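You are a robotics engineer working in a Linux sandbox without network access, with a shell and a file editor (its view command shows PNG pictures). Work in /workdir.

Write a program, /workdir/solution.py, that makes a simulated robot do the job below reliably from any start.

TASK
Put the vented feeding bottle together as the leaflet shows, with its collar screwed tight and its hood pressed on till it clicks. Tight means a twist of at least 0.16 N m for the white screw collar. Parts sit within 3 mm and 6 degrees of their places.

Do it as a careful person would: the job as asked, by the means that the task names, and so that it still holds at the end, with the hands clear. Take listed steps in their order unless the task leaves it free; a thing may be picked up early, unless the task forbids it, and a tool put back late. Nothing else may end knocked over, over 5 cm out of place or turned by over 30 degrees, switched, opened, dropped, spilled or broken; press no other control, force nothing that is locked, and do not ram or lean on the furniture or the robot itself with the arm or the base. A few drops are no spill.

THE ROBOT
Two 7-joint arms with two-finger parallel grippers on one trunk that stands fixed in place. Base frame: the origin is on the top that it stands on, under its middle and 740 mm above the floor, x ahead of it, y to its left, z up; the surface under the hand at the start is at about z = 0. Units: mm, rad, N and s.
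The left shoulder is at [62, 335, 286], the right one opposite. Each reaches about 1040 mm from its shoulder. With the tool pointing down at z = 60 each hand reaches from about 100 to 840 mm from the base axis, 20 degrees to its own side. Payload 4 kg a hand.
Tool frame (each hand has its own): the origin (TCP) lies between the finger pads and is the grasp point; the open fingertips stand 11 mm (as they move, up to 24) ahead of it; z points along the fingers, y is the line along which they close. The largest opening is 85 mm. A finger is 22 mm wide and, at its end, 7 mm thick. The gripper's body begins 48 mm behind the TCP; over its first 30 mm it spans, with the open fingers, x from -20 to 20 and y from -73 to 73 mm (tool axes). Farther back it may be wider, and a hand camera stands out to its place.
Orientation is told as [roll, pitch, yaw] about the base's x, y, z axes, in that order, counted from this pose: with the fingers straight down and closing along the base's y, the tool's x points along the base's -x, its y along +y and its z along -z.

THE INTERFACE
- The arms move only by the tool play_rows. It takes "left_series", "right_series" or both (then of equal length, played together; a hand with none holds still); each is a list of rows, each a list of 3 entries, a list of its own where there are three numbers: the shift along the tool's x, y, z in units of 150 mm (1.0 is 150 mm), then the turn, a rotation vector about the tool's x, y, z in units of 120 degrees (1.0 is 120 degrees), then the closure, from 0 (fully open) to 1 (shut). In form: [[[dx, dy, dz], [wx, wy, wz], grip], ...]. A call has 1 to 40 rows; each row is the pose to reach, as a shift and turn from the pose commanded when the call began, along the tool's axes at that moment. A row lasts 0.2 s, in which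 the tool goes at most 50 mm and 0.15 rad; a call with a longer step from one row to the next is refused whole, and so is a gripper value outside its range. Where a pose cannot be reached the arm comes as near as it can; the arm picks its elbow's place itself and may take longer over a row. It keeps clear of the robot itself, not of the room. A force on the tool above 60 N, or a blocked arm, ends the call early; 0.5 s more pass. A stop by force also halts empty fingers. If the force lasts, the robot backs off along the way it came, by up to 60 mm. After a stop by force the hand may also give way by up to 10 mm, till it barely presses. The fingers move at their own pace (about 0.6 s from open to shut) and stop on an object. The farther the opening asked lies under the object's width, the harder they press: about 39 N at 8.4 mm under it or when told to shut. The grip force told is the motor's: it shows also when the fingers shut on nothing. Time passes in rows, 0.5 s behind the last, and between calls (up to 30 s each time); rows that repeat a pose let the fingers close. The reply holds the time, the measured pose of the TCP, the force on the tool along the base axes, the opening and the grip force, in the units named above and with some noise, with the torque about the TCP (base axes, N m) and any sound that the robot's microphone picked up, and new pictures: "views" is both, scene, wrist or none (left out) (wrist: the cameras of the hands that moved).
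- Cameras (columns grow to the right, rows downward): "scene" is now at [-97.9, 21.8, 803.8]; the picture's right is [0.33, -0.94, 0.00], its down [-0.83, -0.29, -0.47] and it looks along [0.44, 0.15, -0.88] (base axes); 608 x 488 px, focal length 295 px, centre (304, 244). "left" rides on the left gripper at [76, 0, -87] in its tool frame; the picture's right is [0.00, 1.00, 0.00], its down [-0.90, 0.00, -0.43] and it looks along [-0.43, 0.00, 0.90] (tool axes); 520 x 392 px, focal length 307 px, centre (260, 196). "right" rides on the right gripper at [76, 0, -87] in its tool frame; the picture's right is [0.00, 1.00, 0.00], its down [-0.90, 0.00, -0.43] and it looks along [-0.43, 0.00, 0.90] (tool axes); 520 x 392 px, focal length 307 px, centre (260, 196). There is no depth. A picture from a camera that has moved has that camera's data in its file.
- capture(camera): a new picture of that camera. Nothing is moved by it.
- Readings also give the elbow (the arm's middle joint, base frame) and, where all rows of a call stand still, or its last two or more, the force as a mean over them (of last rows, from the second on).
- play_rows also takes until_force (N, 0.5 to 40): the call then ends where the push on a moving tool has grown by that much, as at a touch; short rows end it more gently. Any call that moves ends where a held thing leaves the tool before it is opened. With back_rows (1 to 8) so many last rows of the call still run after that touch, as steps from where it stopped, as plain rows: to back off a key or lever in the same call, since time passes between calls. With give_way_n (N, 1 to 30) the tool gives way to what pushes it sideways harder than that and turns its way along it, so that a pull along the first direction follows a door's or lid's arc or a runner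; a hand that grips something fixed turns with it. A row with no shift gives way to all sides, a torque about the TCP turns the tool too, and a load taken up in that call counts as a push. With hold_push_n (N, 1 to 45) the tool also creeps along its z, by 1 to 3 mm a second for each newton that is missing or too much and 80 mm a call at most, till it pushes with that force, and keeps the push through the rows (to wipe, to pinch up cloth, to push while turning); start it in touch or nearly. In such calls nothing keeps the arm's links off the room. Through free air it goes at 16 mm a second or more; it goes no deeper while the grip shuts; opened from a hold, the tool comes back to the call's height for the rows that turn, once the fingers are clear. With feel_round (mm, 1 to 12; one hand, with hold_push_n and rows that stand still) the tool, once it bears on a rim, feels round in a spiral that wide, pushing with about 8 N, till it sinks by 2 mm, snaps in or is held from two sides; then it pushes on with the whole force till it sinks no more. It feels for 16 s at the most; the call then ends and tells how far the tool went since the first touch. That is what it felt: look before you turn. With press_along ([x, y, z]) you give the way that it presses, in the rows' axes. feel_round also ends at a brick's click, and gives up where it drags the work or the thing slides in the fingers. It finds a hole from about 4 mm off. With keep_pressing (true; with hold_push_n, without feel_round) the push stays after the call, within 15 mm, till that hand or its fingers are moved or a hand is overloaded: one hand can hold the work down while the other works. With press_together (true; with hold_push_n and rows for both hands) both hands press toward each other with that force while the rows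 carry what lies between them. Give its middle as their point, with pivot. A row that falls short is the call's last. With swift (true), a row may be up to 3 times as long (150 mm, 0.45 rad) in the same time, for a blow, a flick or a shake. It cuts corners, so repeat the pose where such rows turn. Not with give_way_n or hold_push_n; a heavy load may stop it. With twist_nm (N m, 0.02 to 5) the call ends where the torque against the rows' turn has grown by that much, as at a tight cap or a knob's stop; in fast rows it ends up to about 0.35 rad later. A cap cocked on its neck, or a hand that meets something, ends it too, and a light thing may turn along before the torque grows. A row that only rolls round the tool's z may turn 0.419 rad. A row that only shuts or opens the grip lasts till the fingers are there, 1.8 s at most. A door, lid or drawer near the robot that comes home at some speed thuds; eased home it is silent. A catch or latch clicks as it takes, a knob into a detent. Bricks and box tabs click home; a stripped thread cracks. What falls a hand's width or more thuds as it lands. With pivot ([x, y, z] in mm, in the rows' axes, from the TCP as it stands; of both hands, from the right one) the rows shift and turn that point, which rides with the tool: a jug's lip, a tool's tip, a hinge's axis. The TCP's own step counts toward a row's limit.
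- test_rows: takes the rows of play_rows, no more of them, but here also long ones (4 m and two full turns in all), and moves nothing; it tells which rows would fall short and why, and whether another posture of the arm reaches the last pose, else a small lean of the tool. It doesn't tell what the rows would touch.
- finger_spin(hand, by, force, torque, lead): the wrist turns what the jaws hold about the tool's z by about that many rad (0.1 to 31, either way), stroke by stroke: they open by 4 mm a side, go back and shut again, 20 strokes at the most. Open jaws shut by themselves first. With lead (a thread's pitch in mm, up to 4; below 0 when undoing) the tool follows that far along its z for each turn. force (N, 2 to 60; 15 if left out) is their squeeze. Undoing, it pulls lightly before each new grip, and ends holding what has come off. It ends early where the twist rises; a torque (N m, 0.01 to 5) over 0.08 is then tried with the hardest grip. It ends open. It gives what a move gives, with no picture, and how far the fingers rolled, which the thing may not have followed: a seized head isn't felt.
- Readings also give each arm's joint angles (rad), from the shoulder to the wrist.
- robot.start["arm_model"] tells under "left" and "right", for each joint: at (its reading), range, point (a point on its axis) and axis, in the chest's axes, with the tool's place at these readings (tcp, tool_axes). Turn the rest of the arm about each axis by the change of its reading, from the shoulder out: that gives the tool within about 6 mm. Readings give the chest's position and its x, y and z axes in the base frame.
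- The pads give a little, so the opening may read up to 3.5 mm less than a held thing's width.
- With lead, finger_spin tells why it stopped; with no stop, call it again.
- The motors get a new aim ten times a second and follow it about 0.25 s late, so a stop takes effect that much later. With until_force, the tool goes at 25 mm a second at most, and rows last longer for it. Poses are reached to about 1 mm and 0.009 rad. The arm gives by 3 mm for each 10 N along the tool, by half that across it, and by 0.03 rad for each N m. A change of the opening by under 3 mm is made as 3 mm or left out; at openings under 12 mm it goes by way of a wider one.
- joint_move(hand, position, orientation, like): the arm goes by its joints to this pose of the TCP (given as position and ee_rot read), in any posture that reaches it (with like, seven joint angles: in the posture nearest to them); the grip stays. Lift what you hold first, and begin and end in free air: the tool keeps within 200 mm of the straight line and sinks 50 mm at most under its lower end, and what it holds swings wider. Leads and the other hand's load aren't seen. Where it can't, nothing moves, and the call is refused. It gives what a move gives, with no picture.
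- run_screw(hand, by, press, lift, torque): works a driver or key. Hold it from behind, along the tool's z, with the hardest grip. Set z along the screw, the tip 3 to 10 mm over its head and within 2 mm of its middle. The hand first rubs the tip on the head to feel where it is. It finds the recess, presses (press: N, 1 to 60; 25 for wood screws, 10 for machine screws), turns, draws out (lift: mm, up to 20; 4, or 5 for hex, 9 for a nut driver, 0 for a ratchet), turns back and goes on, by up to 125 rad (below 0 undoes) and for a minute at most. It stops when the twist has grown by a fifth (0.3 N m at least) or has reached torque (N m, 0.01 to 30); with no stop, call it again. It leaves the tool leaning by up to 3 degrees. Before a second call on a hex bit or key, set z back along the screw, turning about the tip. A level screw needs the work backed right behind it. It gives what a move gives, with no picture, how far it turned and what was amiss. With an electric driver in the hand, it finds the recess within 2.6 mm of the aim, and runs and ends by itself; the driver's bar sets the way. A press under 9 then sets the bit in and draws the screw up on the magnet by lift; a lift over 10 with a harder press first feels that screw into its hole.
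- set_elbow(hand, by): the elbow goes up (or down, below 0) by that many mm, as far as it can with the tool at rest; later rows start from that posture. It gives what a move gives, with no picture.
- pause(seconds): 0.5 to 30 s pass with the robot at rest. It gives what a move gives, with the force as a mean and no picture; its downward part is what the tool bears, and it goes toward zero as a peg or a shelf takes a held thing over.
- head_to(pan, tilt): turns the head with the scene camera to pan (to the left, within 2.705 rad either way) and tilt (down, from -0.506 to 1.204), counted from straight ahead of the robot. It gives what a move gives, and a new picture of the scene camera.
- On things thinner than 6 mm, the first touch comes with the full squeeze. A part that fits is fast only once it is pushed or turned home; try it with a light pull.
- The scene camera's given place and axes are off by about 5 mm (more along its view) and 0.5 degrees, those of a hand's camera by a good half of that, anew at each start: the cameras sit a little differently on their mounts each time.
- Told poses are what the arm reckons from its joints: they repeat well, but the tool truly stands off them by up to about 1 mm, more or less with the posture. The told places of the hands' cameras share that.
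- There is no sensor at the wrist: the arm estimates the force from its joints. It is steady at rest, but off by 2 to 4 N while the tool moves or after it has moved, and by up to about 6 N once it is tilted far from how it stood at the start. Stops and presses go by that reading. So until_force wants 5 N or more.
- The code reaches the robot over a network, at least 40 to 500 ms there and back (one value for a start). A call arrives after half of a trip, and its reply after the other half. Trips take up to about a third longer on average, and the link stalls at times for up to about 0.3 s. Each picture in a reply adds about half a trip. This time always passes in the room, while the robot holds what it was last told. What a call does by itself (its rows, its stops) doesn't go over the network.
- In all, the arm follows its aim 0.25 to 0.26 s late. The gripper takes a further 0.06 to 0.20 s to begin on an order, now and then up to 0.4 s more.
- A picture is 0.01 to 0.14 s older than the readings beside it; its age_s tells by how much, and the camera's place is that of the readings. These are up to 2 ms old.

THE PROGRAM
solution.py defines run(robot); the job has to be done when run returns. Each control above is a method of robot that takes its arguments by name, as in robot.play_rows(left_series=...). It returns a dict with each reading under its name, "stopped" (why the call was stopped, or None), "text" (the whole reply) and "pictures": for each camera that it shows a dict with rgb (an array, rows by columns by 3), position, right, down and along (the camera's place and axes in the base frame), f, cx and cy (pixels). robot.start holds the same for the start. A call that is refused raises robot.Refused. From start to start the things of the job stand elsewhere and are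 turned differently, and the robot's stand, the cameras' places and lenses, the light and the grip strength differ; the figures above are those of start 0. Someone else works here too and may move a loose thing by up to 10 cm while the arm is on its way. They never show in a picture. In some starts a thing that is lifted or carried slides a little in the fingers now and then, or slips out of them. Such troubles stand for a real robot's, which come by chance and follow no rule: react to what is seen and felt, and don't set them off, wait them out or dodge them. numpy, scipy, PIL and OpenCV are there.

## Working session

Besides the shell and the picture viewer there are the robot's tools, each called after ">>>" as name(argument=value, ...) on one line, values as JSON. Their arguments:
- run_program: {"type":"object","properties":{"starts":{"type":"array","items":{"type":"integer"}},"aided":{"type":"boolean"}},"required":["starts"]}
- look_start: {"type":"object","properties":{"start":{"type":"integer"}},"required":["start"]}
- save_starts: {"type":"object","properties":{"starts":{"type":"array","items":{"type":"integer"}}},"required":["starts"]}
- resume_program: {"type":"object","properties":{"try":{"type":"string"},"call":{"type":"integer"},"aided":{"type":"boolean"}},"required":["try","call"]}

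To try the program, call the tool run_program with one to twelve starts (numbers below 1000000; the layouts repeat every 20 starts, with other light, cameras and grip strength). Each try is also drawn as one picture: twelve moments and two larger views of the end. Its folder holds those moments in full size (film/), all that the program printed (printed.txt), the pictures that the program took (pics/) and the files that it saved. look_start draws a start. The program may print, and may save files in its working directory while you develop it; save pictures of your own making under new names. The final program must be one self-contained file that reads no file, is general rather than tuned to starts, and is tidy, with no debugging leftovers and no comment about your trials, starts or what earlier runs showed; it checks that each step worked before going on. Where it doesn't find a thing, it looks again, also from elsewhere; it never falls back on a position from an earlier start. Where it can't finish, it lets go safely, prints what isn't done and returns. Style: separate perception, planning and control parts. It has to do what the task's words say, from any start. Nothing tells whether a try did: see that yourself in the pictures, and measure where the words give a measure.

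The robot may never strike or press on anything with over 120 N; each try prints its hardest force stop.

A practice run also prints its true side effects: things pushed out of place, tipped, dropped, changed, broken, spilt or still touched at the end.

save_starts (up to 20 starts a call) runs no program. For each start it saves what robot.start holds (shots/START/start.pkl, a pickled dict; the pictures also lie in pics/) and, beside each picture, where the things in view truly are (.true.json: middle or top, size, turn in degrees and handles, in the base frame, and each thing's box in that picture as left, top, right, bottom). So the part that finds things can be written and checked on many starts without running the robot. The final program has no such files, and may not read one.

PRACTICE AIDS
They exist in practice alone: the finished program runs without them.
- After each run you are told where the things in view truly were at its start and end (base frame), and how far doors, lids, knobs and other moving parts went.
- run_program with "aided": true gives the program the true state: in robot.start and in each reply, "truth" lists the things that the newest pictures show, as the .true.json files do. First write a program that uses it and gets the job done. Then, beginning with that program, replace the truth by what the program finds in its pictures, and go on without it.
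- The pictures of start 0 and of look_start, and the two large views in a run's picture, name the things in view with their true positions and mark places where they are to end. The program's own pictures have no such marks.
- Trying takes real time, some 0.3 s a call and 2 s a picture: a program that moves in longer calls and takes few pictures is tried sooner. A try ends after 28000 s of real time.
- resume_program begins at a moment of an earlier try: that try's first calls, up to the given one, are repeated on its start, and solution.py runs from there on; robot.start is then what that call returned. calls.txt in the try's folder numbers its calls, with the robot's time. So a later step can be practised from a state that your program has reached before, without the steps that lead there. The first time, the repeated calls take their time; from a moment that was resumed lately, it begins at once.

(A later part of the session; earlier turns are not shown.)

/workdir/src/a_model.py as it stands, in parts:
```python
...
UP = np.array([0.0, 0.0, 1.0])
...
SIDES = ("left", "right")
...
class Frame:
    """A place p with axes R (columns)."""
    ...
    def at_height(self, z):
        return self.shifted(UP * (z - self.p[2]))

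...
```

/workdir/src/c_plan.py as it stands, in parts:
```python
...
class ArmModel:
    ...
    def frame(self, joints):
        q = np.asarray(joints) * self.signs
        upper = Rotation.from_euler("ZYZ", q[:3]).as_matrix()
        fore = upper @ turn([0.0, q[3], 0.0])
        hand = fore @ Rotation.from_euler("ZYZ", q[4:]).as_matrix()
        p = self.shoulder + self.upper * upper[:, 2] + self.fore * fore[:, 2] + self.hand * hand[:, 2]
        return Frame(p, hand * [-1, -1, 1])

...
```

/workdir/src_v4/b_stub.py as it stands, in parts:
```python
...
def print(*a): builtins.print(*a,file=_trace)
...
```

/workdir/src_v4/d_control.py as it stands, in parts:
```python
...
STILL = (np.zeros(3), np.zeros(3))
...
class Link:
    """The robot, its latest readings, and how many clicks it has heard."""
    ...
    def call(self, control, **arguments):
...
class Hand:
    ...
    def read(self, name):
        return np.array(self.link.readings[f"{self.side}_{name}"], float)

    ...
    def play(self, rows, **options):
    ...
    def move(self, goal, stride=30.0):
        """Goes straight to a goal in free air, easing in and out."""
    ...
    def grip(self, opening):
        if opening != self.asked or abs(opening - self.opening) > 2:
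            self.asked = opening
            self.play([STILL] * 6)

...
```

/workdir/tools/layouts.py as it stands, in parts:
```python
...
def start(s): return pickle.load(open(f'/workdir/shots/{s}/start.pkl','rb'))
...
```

>>> resume_program(try="033_start47", call=99, aided=true)

```text
start 47: the program crashed; ended at 275 s after 53 calls; force stops 0; side effects: none; picture: runs/040_start47/film.png
truly, at the start (base frame, mm): wide-neck feeding bottle middle [441.0, -47.0, 63.0], turned -15.0 degrees; blue vent tube middle [260.0, -53.0, 65.0], turned -1.0 degrees; green vent plug middle [329.0, -69.0, 13.0], turned -1.0 degrees; yellow latex teat middle [538.0, -118.0, 25.0], turned -3.0 degrees; white screw collar middle [608.0, -89.0, 21.0], turned -3.0 degrees; blue teat hood middle [674.0, -125.0, 25.0], turned -3.0 degrees; feeding bottle leaflet middle [532.0, 171.0, 133.0], turned -14.0 degrees; vent parts tray middle [295.0, -63.0, 32.0], turned -1.0 degrees; teat parts tray middle [607.0, -107.0, 7.0], turned -3.0 degrees
truly, at the end (base frame, mm): wide-neck feeding bottle middle [441.0, -47.0, 63.0], turned -15.0 degrees; blue vent tube middle [441.0, -47.0, 73.0], turned -1.0 degrees; green vent plug middle [441.0, -46.0, 136.0], turned -1.0 degrees; yellow latex teat middle [567.0, -131.0, 25.0], turned -17.0 degrees; white screw collar middle [608.0, -88.0, 21.0], turned -3.0 degrees; blue teat hood middle [674.0, -125.0, 25.0], turned -3.0 degrees; teat parts tray middle [606.0, -106.0, 7.0], turned -3.0 degrees; feeding bottle leaflet middle [532.0, 171.0, 133.0], turned -14.0 degrees; vent parts tray middle [295.0, -63.0, 32.0], turned -1.0 degrees
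33 30.5 [(34.0, 2.2), (34.0, 2.4), (34.0, 2.7)] [-0.3  0.4 -0.5] 0
32.3 33.6 [(33.3, 3.5), (33.3, 3.3), (33.3, 3.2)] [ 0.2  0.5 -0.5] 0
31.5 31.5 [(34.8, 1.4), (33.7, 6.1), (32.9, 4.1)] [ 0.4  0.3 -0.1] 0
33 30.1 [(31.8, 5.6), (31.8, 5.2), (31.8, 5.1)] [-0.2  0.3 -0.8] 0
32.3 32.1 [(34.0, 6.5), (33.3, 3.4), (33.3, 3.8)] [-0.2 -0.2 -0. ] 0
Traceback (most recent call last):
  File "solution.py", line 1916, in run
    h.move(g.shifted([20, 0, 120])); t = look(); b = np.array(t["centre"]) - h.frame.p
    ~~~~~~^^^^^^^^^^^^^^^^^^^^^^^^^
  File "solution.py", line 1396, in move
    raise Setback(f"the {self.side} hand didn't get where it was sent ({stopped or 'out of reach'})")
<run_path>.Setback: the right hand didn't get where it was sent (stopped in row 4 (right hand): the held thing left the tool; the commanded pose is now the measured one)
```

>>> resume_program(try="037_start54", call=97, aided=true)

```text
start 54: the program crashed; ended at 457 s after 172 calls; force stops 0; side effects: feeder teat is still touched; picture: runs/041_start54/film.png
truly, at the start (base frame, mm): wide-neck feeding bottle middle [213.0, 72.0, 63.0], turned -96.0 degrees; blue vent tube middle [314.0, 244.0, 65.0], turned -88.0 degrees; green vent plug middle [302.0, 173.0, 13.0], turned -88.0 degrees; yellow latex teat middle [230.0, -49.0, 25.0], turned -92.0 degrees; white screw collar middle [261.0, -118.0, 21.0], turned -92.0 degrees; blue teat hood middle [226.0, -185.0, 25.0], turned -92.0 degrees; feeding bottle leaflet middle [532.0, -35.0, 133.0], turned -79.0 degrees; vent parts tray middle [305.0, 209.0, 32.0], turned -88.0 degrees; teat parts tray middle [243.0, -117.0, 7.0], turned -92.0 degrees
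truly, at the end (base frame, mm): wide-neck feeding bottle middle [212.0, 71.0, 63.0], turned -96.0 degrees; blue vent tube middle [211.0, 71.0, 73.0], turned -89.0 degrees; green vent plug middle [211.0, 71.0, 136.0], turned -87.0 degrees; yellow latex teat middle [230.0, -48.0, 25.0], turned -93.0 degrees; white screw collar middle [266.0, -111.0, 21.0], turned -93.0 degrees; blue teat hood middle [229.0, -178.0, 25.0], turned -93.0 degrees; teat parts tray middle [255.0, -106.0, 7.0], turned -95.0 degrees; vent parts tray middle [305.0, 209.0, 32.0], turned -88.0 degrees; feeding bottle leaflet middle [532.0, -35.0, 133.0], turned -79.0 degrees
33 30.2 [(42.5, 0.0), (33.2, 1.8), (33.2, 2.1)] [-0.1 -0.2 -0.7] 0
32.3 33.1 [(32.8, 2.5), (32.8, 2.4), (32.8, 2.5)] [-0.5 -0.2 -0.1] 0
31.5 31.7 [(32.3, 2.0), (32.3, 2.5), (32.3, 2.5)] [ 0.4  0.2 -0.7] 0
33 30.8 [(33.7, 2.5), (33.2, 1.9), (33.2, 1.6)] [ 0.  -0.3 -0.7] 0
32.3 32.5 [(32.8, 2.3), (33.2, 2.4), (32.8, 1.3)] [ 0.1  0.  -0.2] 0
31.5 32.5 [(32.3, 3.6), (32.3, 3.3), (31.9, 3.1)] [ 0.4  0.  -0.6] 1
33 30.4 [(33.7, 2.1), (33.7, 1.4), (33.7, 1.8)] [ 0.1  0.3 -0.9] 0
32.3 31.7 [(33.7, 4.8), (32.8, 1.8), (32.8, 1.8)] [ 0.3  0.5 -0.3] 1
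31.5 33.3 [(33.2, 5.1), (31.7, 3.9), (31.7, 3.7)] [ 0.1 -0.3  0. ] 0
33 31.8 [(34.3, 2.2), (34.1, 0.9), (34.1, 1.2)] [ 0.2  0.9 -0.1] 0
32.3 30.4 [(31.9, 2.9), (31.9, 2.6), (31.9, 2.9)] [-0.1 -0.4 -0.2] 0
31.5 31.9 [(32.8, 6.4), (31.9, 2.3), (31.9, 2.5)] [ 0.3  0.8 -0.4] 0
33 33.0 [(33.7, 2.6), (33.7, 2.1), (33.7, 2.7)] [-0.8 -0.2 -0.4] 0
32.3 31.1 [(33.7, 5.6), (32.8, 2.4), (32.8, 2.2)] [ 0.6  0.  -0.8] 0
31.5 31.6 [(32.3, 1.7), (32.3, 2.6), (32.3, 2.3)] [ 0.1  0.1 -0.5] 0
33 31.9 [(34.1, 4.2), (33.7, 1.8), (33.7, 2.1)] [-0.1 -0.1 -0.5] 0
32.3 32.5 [(32.8, 1.8), (32.8, 2.1), (32.8, 2.4)] [ 0.1  0.4 -0.6] 0
31.5 29.9 [(34.1, 7.8), (40.7, 0.7), (31.7, 3.0)] [ 0.3  0.  -0.6] 0
Traceback (most recent call last):
  File "solution.py", line 1918, in run
    h.move(Frame(f0.p, f0.R).at_height(g.p[2] + 0.5))
    ~~~~~~^^^^^^^^^^^^^^^^^^^^^^^^^^^^^^^^^^^^^^^^^^^
  File "solution.py", line 1396, in move
    raise Setback(f"the {self.side} hand didn't get where it was sent ({stopped or 'out of reach'})")
<run_path>.Setback: the left hand didn't get where it was sent (stopped in row 8 (left hand): the held thing left the tool; the commanded pose is now the measured one)
```

```bash
cd /workdir; cd src; cat a_model.py b_see.py c_plan.py d_control.py > ../solution.py; cd ..; cat >> solution.py <<'E'

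def run(robot):
    np.set_printoptions(precision=1, suppress=True)
    link = Link(robot)
    class A: side=min(SIDES, key=lambda s: robot.start[s+"_position"][2])
    h = Hand(link, A)
    def look():
        T = link.call("capture", camera=A.side)["truth"]
        return [[t for t in T if k in t["name"]][0] for k in ("latex", "teat parts")]
    f0 = h.frame; c0 = np.array(look()[0]["centre"])
    rng = np.random.default_rng(0)
    h.asked = 53
    t, tray = look()
    for rep in range(5):
        for z in (30, 32, 34, 36):
            for op in (32.5, 30):
                c = np.array(t["centre"]); p = np.array(tray["centre"])
                if t["tilt"] > 5 or np.linalg.norm(c - c0) > 40: print("lost", t); return
                h.move(Frame(f0.p + (c - c0) * [1,1,0] + [*rng.normal(0,.4,2), 0], f0.R).at_height(z))
                zz = h.frame.p[2]; h.grip(op)
                out=[(round(h.opening,1), float(h.read("finger_force")))]
                for k in range(2):
                    link.call("pause", seconds=0.5); out.append((round(h.opening,1), float(h.read("finger_force"))))
                t1, tray1 = look()
                h.asked = 53; h.play([STILL]*4); t, tray = look()
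                print(z, op, '%.1f' % zz, *['%.1f/%.1f' % o for o in out], 'teat', np.array(t1["centre"]) - c, t1["tilt"], 'tray', (np.array(tray1["centre"]) - p)[:2], (np.array(tray["centre"]) - tray1["centre"])[:2])
E
```

```text
(no output)
```

>>> resume_program(try="037_start50", call=97, aided=true)

```text
start 50: the program ran to its end; ended at 265 s after 51 calls; force stops 0; side effects: none; picture: runs/042_start50/film.png
truly, at the start (base frame, mm): wide-neck feeding bottle middle [244.0, 10.0, 63.0], turned -89.0 degrees; blue vent tube middle [220.0, 213.0, 65.0], turned -55.0 degrees; green vent plug middle [248.0, 146.0, 13.0], turned -55.0 degrees; yellow latex teat middle [256.0, -92.0, 25.0], turned -86.0 degrees; white screw collar middle [293.0, -158.0, 21.0], turned -86.0 degrees; blue teat hood middle [264.0, -228.0, 25.0], turned -86.0 degrees; feeding bottle leaflet middle [490.0, -96.0, 133.0], turned -96.0 degrees; teat parts tray middle [275.0, -159.0, 7.0], turned -86.0 degrees; vent parts tray middle [232.0, 178.0, 32.0], turned -55.0 degrees
truly, at the end (base frame, mm): wide-neck feeding bottle middle [244.0, 10.0, 63.0], turned -89.0 degrees; blue vent tube middle [245.0, 10.0, 73.0], turned -66.0 degrees; green vent plug middle [245.0, 10.0, 136.0], turned -55.0 degrees; yellow latex teat middle [253.0, -95.0, 29.0], turned -78.0 degrees; white screw collar middle [300.0, -151.0, 21.0], turned -90.0 degrees; blue teat hood middle [268.0, -218.0, 25.0], turned -93.0 degrees; teat parts tray middle [293.0, -145.0, 7.0], turned -94.0 degrees; feeding bottle leaflet middle [490.0, -96.0, 133.0], turned -96.0 degrees; vent parts tray middle [232.0, 178.0, 32.0], turned -55.0 degrees
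30 32.5 30.1 33.1/2.6 33.1/3.2 33.1/3.4 teat [-1. -1.  0.] 0 tray [0. 0.] [0. 0.]
30 30 30.4 31.7/12.7 31.7/7.2 31.3/4.8 teat [ 0. -1.  0.] 0 tray [ 0. -1.] [0. 0.]
32 32.5 32.0 33.1/3.2 33.1/2.9 33.1/2.3 teat [-2.  1.  0.] 0 tray [-1.  0.] [0. 0.]
32 30 31.9 31.7/4.7 31.7/5.1 31.7/5.6 teat [0. 0. 0.] 0 tray [-1. -1.] [0. 0.]
34 32.5 33.3 33.1/3.5 33.1/3.0 33.1/3.2 teat [-1. -1.  0.] 0 tray [0. 0.] [0. 0.]
34 30 34.5 32.4/9.9 33.5/13.5 31.0/5.9 teat [ 0. -1.  0.] 0 tray [0. 0.] [0. 0.]
36 32.5 35.5 33.1/2.5 34.9/7.1 34.6/10.2 teat [-1. -1.  6.] 7 tray [20. 16.] [0. 0.]
lost {'name': 'yellow latex teat', 'centre': [253.0, -95.0, 29.0], 'size': [46.0, 46.0, 41.0], 'yaw': -78.0, 'tilt': 14, 'foot_top_z': [3.0, 56.0]}
```

```bash
cd /workdir; cd src; cat a_model.py b_see.py c_plan.py d_control.py > ../solution.py; cd ..; cat > tmp/exp_teat.py <<'E'

def run(robot):
    np.set_printoptions(precision=0, suppress=True)
    link = Link(robot)
    class A: side=min(SIDES, key=lambda s: robot.start[s+"_position"][2])
    h = Hand(link, A)
    def look():
        T = link.call("capture", camera=A.side)["truth"]
        return [[t for t in T if k in t["name"]][0] for k in ("latex", "teat parts")]
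    f0 = h.frame; t, tray = look(); c0 = np.array(t["centre"])
    rng = np.random.default_rng(1)
    h.asked = 53
    for rep in range(REPS):
        for name, op, lifts in PROFILES:
            c = np.array(t["centre"]); p = np.array(tray["centre"])
            if t["tilt"] > 5 or np.linalg.norm(c - c0) > 45: print("lost", t); return
            g = Frame(f0.p + (c - c0) * [1,1,0] + [*rng.normal(0,.4,2), 0], f0.R).at_height(31.75)
            h.move(g)
            zz = h.frame.p[2]; h.asked = op
            up = h.frame.R.T @ UP
            st = h.play([(up * l, np.zeros(3)) for l in lifts])
            out=[(round(h.opening,1), float(h.read("finger_force")))]
            for k in range(2):
                link.call("pause", seconds=0.5); out.append((round(h.opening,1), float(h.read("finger_force"))))
            t1, tray1 = look(); z1 = h.frame.p[2]
            h.asked = 53; h.play([STILL]*3); t, tray = look()
            print(name, '%.1f+%.1f' % (zz, z1 - zz), *['%.1f/%.0f' % o for o in out], np.array(t1["centre"]) - c, t1["tilt"], 'tray %.0f' % np.linalg.norm(np.array(tray["centre"]) - p), st or '')
E
cat tmp/exp_teat.py >> solution.py; cat >> solution.py <<'E'
REPS = 12
PROFILES = [("L30", 30, [0, 0, 0, 1.5, 3, 4, 4]), ("L32", 32.3, [0, 0, 0, 1.5, 3, 4, 4])]
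E
```

```text
(no output)
```

>>> resume_program(try="037_start50", call=97, aided=true)

```text
start 50: the program ran to its end; ended at 389 s after 169 calls; force stops 0; side effects: none; picture: runs/043_start50/film.png
truly, at the start (base frame, mm): wide-neck feeding bottle middle [244.0, 10.0, 63.0], turned -89.0 degrees; blue vent tube middle [220.0, 213.0, 65.0], turned -55.0 degrees; green vent plug middle [248.0, 146.0, 13.0], turned -55.0 degrees; yellow latex teat middle [256.0, -92.0, 25.0], turned -86.0 degrees; white screw collar middle [293.0, -158.0, 21.0], turned -86.0 degrees; blue teat hood middle [264.0, -228.0, 25.0], turned -86.0 degrees; feeding bottle leaflet middle [490.0, -96.0, 133.0], turned -96.0 degrees; teat parts tray middle [275.0, -159.0, 7.0], turned -86.0 degrees; vent parts tray middle [232.0, 178.0, 32.0], turned -55.0 degrees
truly, at the end (base frame, mm): wide-neck feeding bottle middle [244.0, 10.0, 63.0], turned -89.0 degrees; blue vent tube middle [245.0, 10.0, 73.0], turned -66.0 degrees; green vent plug middle [245.0, 10.0, 136.0], turned -55.0 degrees; yellow latex teat middle [240.0, -108.0, 25.0], turned -93.0 degrees; white screw collar middle [289.0, -162.0, 21.0], turned -85.0 degrees; blue teat hood middle [262.0, -233.0, 25.0], turned -85.0 degrees; teat parts tray middle [269.0, -166.0, 7.0], turned -84.0 degrees; feeding bottle leaflet middle [490.0, -96.0, 133.0], turned -96.0 degrees; vent parts tray middle [232.0, 178.0, 32.0], turned -55.0 degrees
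L30 32.2+2.5 32.4/13 32.0/2 35.3/3 [-1.  0.  0.] 0 tray 0 stopped in row 6 (left hand): the held thing left the tool; the commanded pose is now the measured one
L32 31.0+1.8 33.1/3 33.1/2 33.1/2 [ 0. -1.  1.] 0 tray 0 stopped in row 5 (left hand): the held thing left the tool; the commanded pose is now the measured one
L30 31.8+3.2 32.4/10 32.0/8 33.1/12 [ 0. -1.  0.] 0 tray 1 stopped in row 6 (left hand): the held thing left the tool; the commanded pose is now the measured one
L32 31.7+3.8 32.8/3 32.8/3 32.8/2 [-1.  0.  3.] 0 tray 1 
L30 31.9+3.7 31.3/4 31.3/4 31.3/4 [-1. -1.  3.] 0 tray 0 
L32 32.2+3.3 32.0/3 32.0/3 32.0/3 [0. 0. 3.] 0 tray 1 
L30 32.4+3.5 31.3/5 31.3/4 31.3/5 [-1. -1.  3.] 0 tray 1 
L32 31.8+2.5 33.1/2 32.8/2 32.8/2 [ 0. -2.  2.] 0 tray 0 stopped in row 5 (left hand): the held thing left the tool; the commanded pose is now the measured one
L30 31.7+3.3 31.3/4 31.3/5 31.3/5 [-1. -1.  3.] 0 tray 1 
L32 31.0+3.9 32.0/3 32.0/4 32.0/4 [ 0. -1.  3.] 0 tray 0 
L30 32.3+3.5 31.0/4 31.0/4 31.3/5 [-1. -1.  3.] 0 tray 1 
L32 32.2+1.3 33.1/3 32.8/2 32.8/2 [ 0. -1.  1.] 0 tray 1 stopped in row 5 (left hand): the held thing left the tool; the commanded pose is now the measured one
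L30 31.7+3.7 31.3/4 31.3/5 31.3/4 [-2. -1.  3.] 0 tray 1 
L32 32.2+3.6 32.8/2 32.8/2 32.8/3 [-1. -1.  3.] 0 tray 1 
L30 32.4+2.8 33.5/3 32.8/0 39.2/1 [0. 0. 0.] 0 tray 0 stopped in row 5 (left hand): the held thing left the tool; the commanded pose is now the measured one
L32 31.2+3.5 32.8/3 32.8/2 32.8/3 [-1.  0.  3.] 0 tray 0 
L30 32.3+3.7 31.0/4 31.0/4 31.0/5 [0. 0. 3.] 0 tray 0 
L32 32.0+3.9 32.0/3 32.0/3 32.0/3 [-1.  0.  3.] 0 tray 1 
L30 31.7+3.7 31.3/4 31.3/4 31.3/5 [-1. -1.  3.] 0 tray 1 
L32 31.9+3.9 32.8/3 32.8/2 32.8/3 [-1.  0.  3.] 0 tray 0 
L30 31.7+2.3 32.0/6 32.8/11 31.3/4 [ 0. -2.  0.] 0 tray 0 stopped in row 5 (left hand): the held thing left the tool; the commanded pose is now the measured one
L32 31.6+3.8 32.8/3 32.8/3 32.8/2 [-1.  0.  3.] 0 tray 1 
L30 32.3+3.4 31.0/4 31.0/4 31.0/5 [-1. -1.  3.] 0 tray 1 
L32 31.7+3.6 32.0/4 32.0/3 32.0/3 [-1. -2.  3.] 0 tray 0
```

```bash
cd /workdir; cd src; cat a_model.py b_see.py c_plan.py d_control.py > ../solution.py; cd ..; cat >> solution.py <<'E'

def run(robot):
    np.set_printoptions(precision=0, suppress=True)
    link = Link(robot)
    class A: side=min(SIDES, key=lambda s: robot.start[s+"_position"][2])
    h = Hand(link, A)
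    def look():
        T = link.call("capture", camera=A.side)["truth"]
        return [[t for t in T if k in t["name"]][0] for k in ("latex", "teat parts")]
    f0 = h.frame; t, tray = look(); c0 = np.array(t["centre"])
    rng = np.random.default_rng(1)
    h.asked = 53
    for rep in range(22):
        c = np.array(t["centre"]); p = np.array(tray["centre"])
        if t["tilt"] > 5 or np.linalg.norm(c - c0) > 45: print("lost", t); return
        g = Frame(f0.p + (c - c0) * [1,1,0] + [*rng.normal(0,.4,2), 0], f0.R).at_height(31.75 + rng.uniform(-1, 1))
        h.move(g)
        zz = h.frame.p[2]; out = []
        def note(): out.append('%.1f/%.1f' % (h.opening, h.read("finger_force")))
        h.grip(33.2); note()
        up = h.frame.R.T @ UP
        st = h.play([(up * l, np.zeros(3)) for l in (2, 5, 5)]); note()
        h.grip(30); note()
        link.call("pause", seconds=0.5); note()
        t1, tray1 = look(); z1 = h.frame.p[2]
        h.asked = 53; h.play([STILL]*3); t, tray = look()
        print('%.1f+%.1f' % (zz, z1 - zz), *out, np.array(t1["centre"]) - c, t1["tilt"], 'tray %.0f' % np.linalg.norm(np.array(tray["centre"]) - p), 'LEFT' if st else '')
E
```

```text
(no output)
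```

>>> resume_program(try="037_start50", call=97, aided=true)

```text
start 50: the program ran to its end; ended at 413 s after 177 calls; force stops 0; side effects: none; picture: runs/044_start50/film.png
truly, at the start (base frame, mm): wide-neck feeding bottle middle [244.0, 10.0, 63.0], turned -89.0 degrees; blue vent tube middle [220.0, 213.0, 65.0], turned -55.0 degrees; green vent plug middle [248.0, 146.0, 13.0], turned -55.0 degrees; yellow latex teat middle [256.0, -92.0, 25.0], turned -86.0 degrees; white screw collar middle [293.0, -158.0, 21.0], turned -86.0 degrees; blue teat hood middle [264.0, -228.0, 25.0], turned -86.0 degrees; feeding bottle leaflet middle [490.0, -96.0, 133.0], turned -96.0 degrees; teat parts tray middle [275.0, -159.0, 7.0], turned -86.0 degrees; vent parts tray middle [232.0, 178.0, 32.0], turned -55.0 degrees
truly, at the end (base frame, mm): wide-neck feeding bottle middle [244.0, 10.0, 63.0], turned -89.0 degrees; blue vent tube middle [245.0, 10.0, 73.0], turned -66.0 degrees; green vent plug middle [245.0, 10.0, 136.0], turned -55.0 degrees; yellow latex teat middle [238.0, -109.0, 25.0], turned -93.0 degrees; white screw collar middle [289.0, -162.0, 21.0], turned -85.0 degrees; blue teat hood middle [262.0, -233.0, 25.0], turned -85.0 degrees; teat parts tray middle [270.0, -166.0, 7.0], turned -84.0 degrees; feeding bottle leaflet middle [490.0, -96.0, 133.0], turned -96.0 degrees; vent parts tray middle [232.0, 178.0, 32.0], turned -55.0 degrees
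31.1+5.3 33.8/1.8 33.5/3.1 32.4/18.2 33.5/0.7 [-1. -1.  0.] 0 tray 1 
31.4+4.9 33.1/2.3 33.1/2.3 31.7/7.3 31.3/4.6 [-1. -1.  0.] 0 tray 1 
31.8+5.2 33.5/2.0 33.5/2.6 32.4/8.3 31.7/8.0 [ 0. -1.  0.] 0 tray 1 
31.2+5.3 33.5/2.3 33.5/1.7 29.5/6.9 29.5/7.0 [-1.  0.  4.] 0 tray 0 
31.0+5.1 33.5/1.8 34.9/0.1 29.5/6.8 29.5/6.6 [-1. -1.  4.] 0 tray 1 
32.1+5.2 33.5/2.2 33.5/2.4 33.8/1.3 39.6/0.0 [ 0. -2.  0.] 0 tray 0 
31.8+5.0 32.8/2.1 32.8/2.1 30.2/5.2 30.2/6.2 [-1. -1.  4.] 0 tray 0 
32.7+4.7 33.5/1.9 33.5/2.6 29.5/7.3 29.5/6.9 [0. 0. 4.] 0 tray 1 
31.9+5.3 32.8/2.4 32.8/2.2 30.2/5.8 30.2/5.9 [-2. -1.  4.] 0 tray 0 
32.1+5.6 33.5/1.9 33.5/1.8 32.0/12.9 33.1/0.0 [-1. -1.  0.] 0 tray 0 
31.8+5.1 32.8/2.8 32.8/2.6 32.8/10.7 31.7/7.3 [0. 0. 0.] 0 tray 1 
32.3+4.4 33.5/2.3 33.5/2.0 32.0/7.9 30.2/5.5 [-1.  0.  0.] 0 tray 0 
31.1+5.3 32.8/2.4 32.8/2.3 30.2/5.4 30.2/6.0 [-1. -1.  4.] 0 tray 1 
32.7+5.2 33.8/1.9 33.5/2.0 31.3/11.8 31.7/6.5 [ 0. -1.  0.] 0 tray 1 
32.0+5.4 33.5/2.2 33.5/2.1 32.0/6.3 31.3/9.2 [-1. -1.  0.] 0 tray 0 
32.1+4.6 32.8/2.3 32.8/2.4 33.1/12.8 31.7/2.5 [-1.  0.  0.] 0 tray 0 
32.9+4.9 32.8/2.5 33.5/6.0 32.0/15.1 32.4/9.1 [-1. -1.  0.] 0 tray 0 
32.4+4.5 33.5/1.9 33.5/1.8 29.5/6.8 29.5/7.0 [-1.  0.  3.] 0 tray 1 
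32.5+5.2 32.8/2.8 32.8/2.7 30.2/6.1 30.2/5.7 [ 0. -2.  4.] 0 tray 1 
31.9+5.2 33.5/1.8 33.5/2.2 31.3/4.6 31.3/4.0 [0. 0. 4.] 0 tray 0 
31.8+4.5 33.5/1.7 33.5/1.6 32.0/8.0 31.3/4.4 [-1. -1.  0.] 0 tray 1 
31.1+5.2 33.5/1.5 33.5/1.3 32.0/5.1 31.0/5.5 [-2. -1.  0.] 0 tray 0
```

>>> resume_program(try="037_start54", call=97, aided=true)

```text
start 54: the program ran to its end; ended at 454 s after 177 calls; force stops 0; side effects: none; picture: runs/045_start54/film.png
truly, at the start (base frame, mm): wide-neck feeding bottle middle [213.0, 72.0, 63.0], turned -96.0 degrees; blue vent tube middle [314.0, 244.0, 65.0], turned -88.0 degrees; green vent plug middle [302.0, 173.0, 13.0], turned -88.0 degrees; yellow latex teat middle [230.0, -49.0, 25.0], turned -92.0 degrees; white screw collar middle [261.0, -118.0, 21.0], turned -92.0 degrees; blue teat hood middle [226.0, -185.0, 25.0], turned -92.0 degrees; feeding bottle leaflet middle [532.0, -35.0, 133.0], turned -79.0 degrees; vent parts tray middle [305.0, 209.0, 32.0], turned -88.0 degrees; teat parts tray middle [243.0, -117.0, 7.0], turned -92.0 degrees
truly, at the end (base frame, mm): wide-neck feeding bottle middle [212.0, 71.0, 63.0], turned -96.0 degrees; blue vent tube middle [211.0, 71.0, 73.0], turned -89.0 degrees; green vent plug middle [211.0, 71.0, 136.0], turned -87.0 degrees; yellow latex teat middle [239.0, -40.0, 25.0], turned -93.0 degrees; white screw collar middle [264.0, -116.0, 21.0], turned -93.0 degrees; blue teat hood middle [228.0, -182.0, 25.0], turned -93.0 degrees; teat parts tray middle [249.0, -113.0, 7.0], turned -94.0 degrees; vent parts tray middle [305.0, 209.0, 32.0], turned -88.0 degrees; feeding bottle leaflet middle [532.0, -35.0, 133.0], turned -79.0 degrees
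31.4+4.2 33.7/1.3 33.7/1.3 29.9/5.2 29.9/4.5 [0. 1. 4.] 0 tray 0 
32.5+4.4 33.7/1.6 33.7/1.9 30.8/3.9 30.8/3.7 [1. 0. 4.] 0 tray 2 
31.8+5.0 33.7/2.4 33.7/2.1 30.8/4.8 30.8/4.5 [0. 1. 4.] 0 tray 0 
32.2+4.5 32.8/2.5 32.8/2.5 30.8/4.6 30.8/4.7 [0. 0. 3.] 0 tray 0 
31.8+4.9 32.8/2.3 32.8/1.5 30.4/5.3 30.4/5.7 [0. 0. 4.] 0 tray 0 
31.5+5.1 33.7/2.2 33.7/1.2 30.8/3.8 30.8/4.6 [0. 1. 4.] 0 tray 0 
32.6+3.8 34.3/1.2 34.1/2.9 31.2/11.0 33.2/12.7 [0. 0. 0.] 0 tray 0 
32.4+5.7 34.8/3.0 33.7/1.4 31.2/5.2 30.8/5.6 [1. 0. 0.] 1 tray 0 LEFT
31.4+5.6 32.8/2.1 32.8/2.3 30.8/3.9 30.8/4.5 [ 0. -1.  4.] 0 tray 0 
32.2+4.5 32.8/1.6 32.8/1.6 30.8/3.9 30.8/3.6 [0. 0. 4.] 0 tray 0 
32.1+5.4 32.8/1.9 32.8/1.9 30.8/4.3 30.8/3.9 [1. 0. 4.] 0 tray 0 
32.3+5.3 32.8/2.5 32.8/1.9 30.8/3.7 30.8/3.9 [0. 2. 4.] 0 tray 1 
31.5+5.8 34.8/4.9 34.3/2.7 30.4/4.9 30.4/4.4 [1. 0. 0.] 0 tray 0 LEFT
31.8+5.1 33.7/2.3 33.7/1.3 31.7/6.9 30.8/4.0 [0. 0. 0.] 0 tray 0 
32.5+4.8 32.8/2.2 32.8/2.4 30.8/4.0 30.8/3.9 [0. 1. 4.] 0 tray 0 
32.9+4.7 32.8/2.3 32.8/2.0 29.9/4.6 29.9/4.4 [0. 0. 4.] 0 tray 1 
32.1+5.1 33.7/2.0 33.7/1.6 31.7/7.0 31.2/3.7 [0. 0. 0.] 0 tray 0 
32.8+4.2 33.7/2.0 33.2/1.4 30.4/4.4 30.4/4.1 [0. 0. 3.] 0 tray 0 
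33.2+4.9 34.1/1.7 33.7/1.2 29.9/5.3 29.9/4.9 [0. 1. 4.] 0 tray 0 
31.5+5.4 33.7/1.9 33.7/2.3 30.8/4.5 30.8/4.1 [1. 0. 5.] 0 tray 1 
31.6+4.9 33.7/2.4 33.7/1.2 30.8/3.7 30.8/4.4 [0. 1. 4.] 0 tray 1 
31.2+5.9 42.5/0.1 34.1/2.1 30.4/4.8 30.4/5.2 [1. 0. 4.] 0 tray 1
```

```bash
cd /workdir; grep -rn -i "nipple" --include=*.py . | grep -v "^./runs" | head; ls runs | sed 's/_start.*//' | uniq | tr '\n' ' '; echo; for r in runs/00[1-9]_* runs/01[0-5]_*; do echo $r $(grep -m1 -h -i '^TEAT *=\|"teat":\|teat.*tips\|teat.*grip' $r/solution.py | cut -c1-170); done 2>/dev/null | awk '{k=$0; sub(/^[^ ]+/,"",k); if(k!=p) print; p=k}'
```

```text
002 003 004 005 006 007 008 009 010 011 012 013 014 015 016 017 018 019 020 021 022 023 024 025 026 027 028 029 030 031 032 033 034 035 036 037 038 039 040 041 042 043 044 045 
runs/006_start0 A.move(xy('teat',210),rpy(0,0,np.pi+.1),grip=g(55))
runs/008_start0
runs/014_start0 A.move(xy('teat',210),rpy(0,0,np.pi+.1),grip=g(40))
runs/015_start0
```

```bash
cd /workdir; for r in 006 007 013 014 015; do echo "== $r"; grep -n -i -A9 "xy('teat'" runs/${r}_start*/solution.py | cut -c1-200 | tail -22; cut -c1-200 runs/${r}_start*/printed.txt | head -14; done 2>/dev/null | head -120
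```

```text
== 006
105:    A.move(xy('teat',210),rpy(0,0,np.pi+.1),grip=g(55))
106:    A.move(xy('teat',90),hold=2,views='wrist')
107:    A.move(xy('teat',32),step=20,hold=2,views='wrist')
108-    A.move(grip=g(33),views='wrist')
109:    r=A.move(xy('teat',200),step=25,hold=2,views='wrist'); truth(r)
110-    r=A.move(xy('bottle',200),step=25,hold=2,views='wrist'); truth(r)
111-    r=A.move(xy('bottle',155),step=4,until_force=6,views='wrist'); truth(r)
112-    r=A.move(grip=g(55),views='wrist'); truth(r)
113-    r=A.move(xy('bottle',230),hold=2,views='wrist'); truth(r,'teat done')
 {'bottle': ([239.0, 134.0, 63.0], 0, -76.0), 'tube': ([266.0, 330.0, 65.0], 0, -88.0), 'plug': ([254.0, 260.0, 13.0], 0, -88.0), 'teat': ([282.0, -1.0, 25.0], 0, -122.0), 'collar': ([274.0, -76.0, 21
l t 8.0 [299.9, 599.8, 349.6] [0.0, 0.001, -2.296] F [-1.2, -0.4, -1.4] M [0.06, -0.09, -0.14] w 85.1 0.1 q [-0.75  0.12  0.11  1.6  -0.01  1.43  0.02]
r t 14.4 [250.3, 149.9, 329.9] [0.0, 0.002, -1.567] F [0.4, -1.8, -1.0] M [0.33, -0.07, 0.07] w 85.1 0.1 q [ 1.19  0.5  -0.    1.12  0.    1.52  0.38]
r t 16.4 [266.0, 330.1, 189.4] [-0.002, 0.0, -1.567] F [0.2, -2.1, -0.2] M [0.4, -0.25, -0.06] w 70.1 0.1 q [ 1.26  1.12  0.    0.35 -0.    1.67  0.31]
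r t 17.9 [265.8, 329.9, 138.2] [-0.002, 0.002, -1.567] F [1.2, 0.0, -0.9] M [-0.07, -0.11, 0.11] w 70.1 0.0 q [ 1.26  1.11 -0.    0.53  0.    1.49  0.31]
r t 19.6 [265.8, 329.9, 138.1] [0.0, 0.002, -1.567] F [1.4, 0.1, -0.9] M [-0.08, -0.08, 0.1] w 46.4 22.7 q [ 1.26  1.11 -0.    0.53  0.    1.49  0.31]
r t 21.1 [265.8, 329.7, 204.7] [0.0, 0.002, -1.567] F [-0.1, -0.2, -0.6] M [0.01, -0.3, -0.08] w 46.4 23.2 q [ 1.26  1.13 -0.    0.3   0.    1.72  0.31]
r t 22.6 [255.2, 239.3, 269.5] [-0.002, 0.002, -1.567] F [0.9, 1.6, -0.4] M [-0.38, -0.11, -0.03] w 46.4 23.2 q [ 1.23  0.75 -0.02  0.86  0.02  1.52  0.33]
r t 24.4 [238.9, 133.7, 269.6] [0.0, 0.002, -1.567] F [0.4, 0.8, -1.5] M [-0.23, -0.1, 0.12] w 46.4 23.1 q [ 1.17  0.48 -0.05  1.35  0.02  1.31  0.36]
tube over {'bottle': ([239.0, 134.0, 63.0], 0, -76.0), 'tube': ([239.0, 134.0, 196.0], 0, -88.0), 'plug': ([254.0, 260.0, 13.0], 0, -88.0), 'teat': ([282.0, -1.0, 25.0], 0, -122.0), 'collar': ([274.0,
r t 26.4 [238.8, 134.0, 185.0] [0.0, 0.002, -1.567] F [-0.7, -0.4, -0.2] M [0.09, -0.38, 0.24] w 46.4 22.5 q [ 1.16  0.55 -0.06  1.51  0.03  1.08  0.35]
 {'bottle': ([239.0, 134.0, 63.0], 0, -76.0), 'tube': ([239.0, 134.0, 111.0], 0, -88.0), 'plug': ([254.0, 260.0, 13.0], 0, -88.0), 'teat': ([282.0, -1.0, 25.0], 0, -122.0), 'collar': ([274.0, -76.0, 2
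r t 29.1 [239.5, 134.1, 146.4] [0.0, 0.002, -1.567] F [-1.1, -0.8, -0.1] M [0.04, -0.39, -0.03] w 46.4 22.6 q [ 1.18  0.6  -0.03  1.57  0.02  0.97  0.36]
   TEXT ["stopped in row 9 (right hand): the force on the tool changed by as much as was asked; the commanded pose now lies on the row's line, as far along as the tool got"] stopped in row 9 (right ha
== 007
81:    A.move(xy('teat',210),rpy(0,0,np.pi+.1),grip=g(55))
82:    A.move(xy('teat',90),hold=2)
83:    A.move(xy('teat',32),step=20,hold=2)
84-    A.move(grip=g(31),hold=3)
85-    A.move(grip=g(27),hold=3,views='wrist')
86:    r=A.move(xy('teat',200),step=25,hold=2,views='wrist'); truth(r)
87-    r=A.move(xy('bottle',200),step=25,hold=2,views='wrist'); truth(r)
88-    r=A.move(xy('bottle',155),step=4,until_force=6,views='wrist'); truth(r)
89-    r=A.move(grip=g(55),views='wrist'); truth(r)
90-    r=A.move(xy('bottle',230),hold=2,views='wrist'); truth(r,'teat done')
91-    # collar
92-    A.move(xy('collar',230),rpy(0,0,np.pi*0.62),grip=g(80))
93-    A.move(xy('collar',90),hold=2,views='wrist')
94-    A.move(xy('collar',32),step=20,hold=2,views='wrist')
95-    A.move(grip=1,views='wrist')
r t 51.4 [281.8, -1.7, 209.7] [-0.004, 0.0, -3.049] F [-0.8, 0.7, -0.8] M [-0.09, -0.22, 0.11] w 55.0 0.1 q [ 1.23  0.32  0.34  1.83 -0.12  1.02 -0.75]
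r t 53.0 [282.0, -2.1, 89.8] [-0.002, 0.0, -3.047] F [-0.2, -0.2, 0.9] M [-0.14, -0.13, 0.04] w 55.0 0.0 q [ 1.16  0.52  0.26  1.99 -0.22  0.65 -0.66]
r t 54.7 [281.6, -1.8, 31.6] [-0.002, 0.0, -3.047] F [-0.5, -1.1, -0.1] M [-0.05, -0.24, -0.03] w 55.0 0.0 q [ 1.12  0.65  0.2   2.03 -0.27  0.48 -0.62]
r t 56.3 [281.7, -1.7, 32.1] [-0.002, 0.0, -3.047] F [-0.5, -0.8, 1.7] M [0.01, -0.24, -0.01] w 32.3 2.9 q [ 1.12  0.65  0.2   2.03 -0.27  0.49 -0.62]
r t 57.9 [281.7, -1.8, 32.6] [-0.002, 0.0, -3.047] F [-0.7, -1.2, 1.0] M [0.02, -0.28, 0.02] w 28.8 8.5 q [ 1.12  0.65  0.2   2.03 -0.27  0.49 -0.62]
r t 60.3 [281.6, -2.0, 200.1] [-0.002, 0.0, -3.047] F [0.4, 0.6, -0.8] M [-0.18, -0.16, 0.07] w 28.8 7.9 q [ 1.2   0.33  0.3   1.84 -0.12  0.98 -0.76]
 {'bottle': ([239.0, 134.0, 63.0], 0, -76.0), 'tube': ([239.0, 134.0, 73.0], 0, -88.0), 'plug': ([239.0, 135.0, 136.0], 0, -88.0), 'teat': ([282.0, -2.0, 192.0], 0, -123.0), 'collar': ([274.0, -76.0, 
r t 62.5 [239.5, 133.7, 199.6] [-0.002, 0.0, -3.047] F [0.4, -1.1, 0.0] M [0.14, -0.07, 0.0] w 28.8 8.1 q [ 1.37  0.54  0.28  1.5  -0.16  1.12 -0.97]
 {'bottle': ([239.0, 134.0, 63.0], 0, -76.0), 'tube': ([239.0, 134.0, 73.0], 0, -88.0), 'plug': ([239.0, 135.0, 136.0], 0, -88.0), 'teat': ([240.0, 134.0, 192.0], 0, -123.0), 'collar': ([274.0, -76.0,
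r t 65.1 [239.4, 134.4, 173.7] [-0.002, 0.0, -3.047] F [1.2, 1.3, 0.8] M [-0.19, -0.04, 0.03] w 28.8 7.3 q [ 1.37  0.57  0.27  1.54 -0.17  1.05 -0.96]
   TEXT ["stopped in row 9 (right hand): the force on the tool changed by as much as was asked; the commanded pose now lies on the row's line, as far along as the tool got"] stopped in row 9 (right ha
 {'bottle': ([239.0, 134.0, 63.0], 0, -76.0), 'tube': ([239.0, 134.0, 73.0], 0, -88.0), 'plug': ([239.0, 134.0, 136.0], 0, -88.0), 'teat': ([240.0, 134.0, 166.0], 2, -123.0), 'collar': ([274.0, -76.0,
r t 66.1 [239.7, 133.4, 173.6] [-0.002, 0.0, -3.047] F [0.4, 1.2, -0.2] M [-0.17, -0.15, 0.03] w 55.0 0.1 q [ 1.37  0.57  0.27  1.54 -0.17  1.05 -0.96]
 {'bottle': ([239.0, 134.0, 63.0], 0, -76.0), 'tube': ([239.0, 134.0, 73.0], 0, -88.0), 'plug': ([240.0, 135.0, 136.0], 0, -88.0), 'teat': ([239.0, 135.0, 156.0], 0, -122.0), 'collar': ([274.0, -76.0,
== 013
r t 9.1 [419.6, -199.6, 329.6] [0.004, -0.003, -3.138] F [-0.2, 0.3, 0.6] M [-0.04, 0.05, 0.24] w 85.3 0.0 q [ 0.29  0.18 -0.07  1.58  0.01  1.38 -0.36]
l t 21.1 [420.2, 19.0, 450.6] [0.0, -1.124, -1.57] F [-1.7, 0.6, -1.3] M [-0.24, -0.02, 0.43] w 85.3 0.0 q [ 0.03  0.17 -0.07  1.78 -1.17  1.32 -1.26]
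r t 24.9 [419.7, -199.7, 329.9] [0.0, 0.003, -1.571] F [-0.3, 0.5, 2.2] M [0.02, 0.0, 0.24] w 85.3 0.1 q [ 0.18  0.18 -0.19  1.58  0.03  1.38  1.19]
r t 27.2 [419.6, -199.5, 329.8] [0.0, 0.003, -1.573] F [-0.3, 0.5, 2.2] M [0.01, -0.01, 0.25] w 49.9 0.0 q [ 0.18  0.18 -0.19  1.58  0.03  1.38  1.19]
r t 30.9 [420.3, -400.9, 329.6] [-0.003, -0.001, 3.138] F [-0.8, 1.5, 1.8] M [-0.33, 0.04, 0.08] w 49.9 0.0 q [-0.07  0.14  0.16  1.63 -0.02  1.37  0.22]
l t 34.2 [293.5, 169.4, 381.1] [0.003, -0.599, -2.617] F [0.6, -0.7, 0.9] M [-0.13, 0.18, 0.04] w 85.3 0.0 q [ 0.18  0.2  -0.01  1.57 -0.39  1.83 -0.72]
== 014
95:    A.move(xy('teat',210),rpy(0,0,np.pi+.1),grip=g(40))
96:    A.move(xy('teat',90),hold=2)
97:    A.move(xy('teat',57),step=20,hold=2)
98-    for w in (12,8,4): r=A.move(grip=g(w),hold=3,views='wrist'); line(r); print(r['right_finger_force'])
99:    r=A.move(xy('teat',215),step=25,hold=2,views='wrist'); line(r)
100-    r=A.move(xy('bottle',215),step=25,hold=2,views='wrist'); line(r)
101-    r=A.move(xy('bottle',180),step=4,until_force=6,views='wrist'); line(r)
102-    r=A.move(grip=g(40),views='wrist'); line(r)
103-    r=A.move(xy('bottle',230),hold=2,views='wrist'); truth(r,'teat done')
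104-    A.move(xy('collar',230),rpy(0,0,np.radians(145)),grip=g(72))
105-    A.move(xy('collar',90),hold=2,views='wrist')
106-    r=A.move(xy('collar',32),step=20,hold=2,views='wrist'); line(r)
107-    r=A.move(grip=1,views='wrist'); line(r)
108-    r=A.move(xy('collar',220),step=25,hold=2)
z 57.0 yaw -175 Fz -0.4 Mz 0.07 w 12.5 bottle:63/0/-76 teat:25/0/-122 collar:21/0/-122 hood:25/0/-122 
0.0
z 57.0 yaw -175 Fz -0.7 Mz 0.08 w 9.9 bottle:63/0/-76 teat:25/0/-122 collar:21/0/-122 hood:25/0/-122 
6.8
z 57.0 yaw -175 Fz -0.6 Mz 0.07 w 9.0 bottle:63/0/-76 teat:25/0/-122 collar:21/0/-122 hood:25/0/-122 
16.9
z 215.0 yaw -175 Fz -1.0 Mz 0.12 w 9.0 bottle:63/0/-76 teat:183/0/-122 collar:21/0/-122 hood:25/0/-122 
z 215.2 yaw -175 Fz -1.0 Mz -0.01 w 9.0 bottle:63/0/-76 teat:183/0/-122 collar:21/0/-122 hood:25/0/-122 
z 198.3 yaw -175 Fz 0.2 Mz 0.12 w 9.0 bottle:63/0/-76 teat:166/0/-122 collar:21/0/-122 hood:25/0/-122 ["stopped in row 7 (right hand): the force on the tool changed by as much as was asked; the comman
z 198.3 yaw -175 Fz -0.5 Mz 0.11 w 39.7 bottle:63/0/-76 teat:156/0/-120 collar:21/0/-122 hood:25/0/-122 
teat done {'bottle': ([239.0, 134.0, 63.0], 0, -76.0), 'tube': ([239.0, 135.0, 73.0], 0, -88.0), 'plug': ([239.0, 135.0, 136.0], 0, -87.0), 'teat': ([238.0, 135.0, 156.0], 0, -120.0), 'collar': ([274.
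z 32.2 yaw 145 Fz 0.9 Mz 0.11 w 73.0 bottle:63/0/-76 teat:156/0/-120 collar:21/0/-122 hood:25/0/-122 
z 32.5 yaw 145 Fz 1.0 Mz 0.11 w 57.9 bottle:63/0/-76 teat:156/0/-120 collar:21/0/-122 hood:25/0/-122 
 {'bottle': ([239.0, 134.0, 63.0], 0, -76.0), 'tube': ([239.0, 135.0, 73.0], 0, -88.0), 'plug': ([239.0, 135.0, 136.0], 0, -87.0), 'teat': ([238.0, 135.0, 156.0], 0, -120.0), 'collar': ([240.0, 133.0,
== 015
z 59.3 yaw -110 Fz 0.1 Mz -0.31 w 85.1 bottle:63/0/-126 teat:156/0/-173 collar:132/0/97 hood:25/0/-122 
z 59.4 yaw -110 Fz 0.7 Mz -0.3 w 56.0 bottle:63/0/-126 teat:156/0/-173 collar:132/0/97 hood:25/0/-122 
 {'bottle': ([240.0, 136.0, 63.0], 0, -126.0), 'tube': ([240.0, 136.0, 73.0], 0, -138.0), 'plug': ([241.0, 136.0, 136.0], 0, -138.0), 'teat': ([241.0, 136.0, 156.0], 0, -173.0), 'collar': ([240.0, 136
L -0.4 z 143.9 yaw -72 Fz 2.0 Mz 0.02 w 57.6 bottle:63/0/-126 teat:156/0/-173 collar:132/0/85 hood:25/0/-122 
L -0.26 z 143.8 yaw -83 Fz 2.7 Mz 0.11 w 57.6 bottle:63/0/-126 teat:156/0/-173 collar:132/0/74 hood:25/0/-122 
L -0.45 z 143.7 yaw -95 Fz 2.8 Mz -0.07 w 57.6 bottle:63/0/-126 teat:156/0/-173 collar:132/0/62 hood:25/0/-122 
L -0.32 z 143.8 yaw -106 Fz 2.2 Mz -0.14 w 57.6 bottle:63/0/-126 teat:156/0/-173 collar:132/0/51 hood:25/0/-122 
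L -0.2 z 143.8 yaw -117 Fz 2.7 Mz 0.06 w 57.6 bottle:63/0/-126 teat:156/0/-173 collar:132/0/40 hood:25/0/-122 
L -0.4 z 143.6 yaw -129 Fz 3.4 Mz 0.13 w 57.6 bottle:63/0/-126 teat:156/0/-173 collar:132/0/28 hood:25/0/-122 
L -0.46 z 143.6 yaw -140 Fz 1.5 Mz 0.13 w 57.6 bottle:63/0/-126 teat:156/0/-173 collar:132/0/17 hood:25/0/-122 
L -0.5 z 143.5 yaw -152 Fz 2.2 Mz -0.1 w 57.6 bottle:63/0/-126 teat:156/0/-173 collar:132/0/6 hood:25/0/-122 
L -0.33 z 143.3 yaw -163 Fz 4.4 Mz -0.01 w 57.6 bottle:63/0/-126 teat:156/0/-173 collar:131/0/-6 hood:25/0/-122 
L -0.26 z 143.3 yaw -175 Fz 2.1 Mz -0.08 w 57.6 bottle:63/0/-126 teat:156/0/-173 collar:131/0/-17 hood:25/0/-122 
L -0.4 z 143.1 yaw 174 Fz 3.3 Mz -0.08 w 57.6 bottle:63/0/-126 teat:156/0/-173 collar:131/0/-28 hood:25/0/-122 
```

```bash
cd /workdir && cat tools/build.sh && tools/build.sh && diff solution.py tmp/solution_run033.py && echo same; wc -l solution.py src/*
```

```text
#!/bin/bash
cd /workdir/src; cat a_model.py b_see.py c_plan.py d_control.py ${1:+e_spy.py} ${2:+f_drop.py} > ../solution.py; cd ..
[ -n "$2" ] && echo "DROPS = '$2'" >> solution.py
python3 -m pyflakes solution.py 2>/dev/null | grep -v "imported but\|redefinition"; python3 -c "import solution"; rm -f trace.txt; wc -l solution.py
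1895 solution.py
same
  1895 solution.py
   208 src/a_model.py
   662 src/b_see.py
    41 src/b_stub.py
   435 src/c_plan.py
   590 src/d_control.py
    69 src/e_spy.py
    32 src/f_drop.py
  3932 total
```

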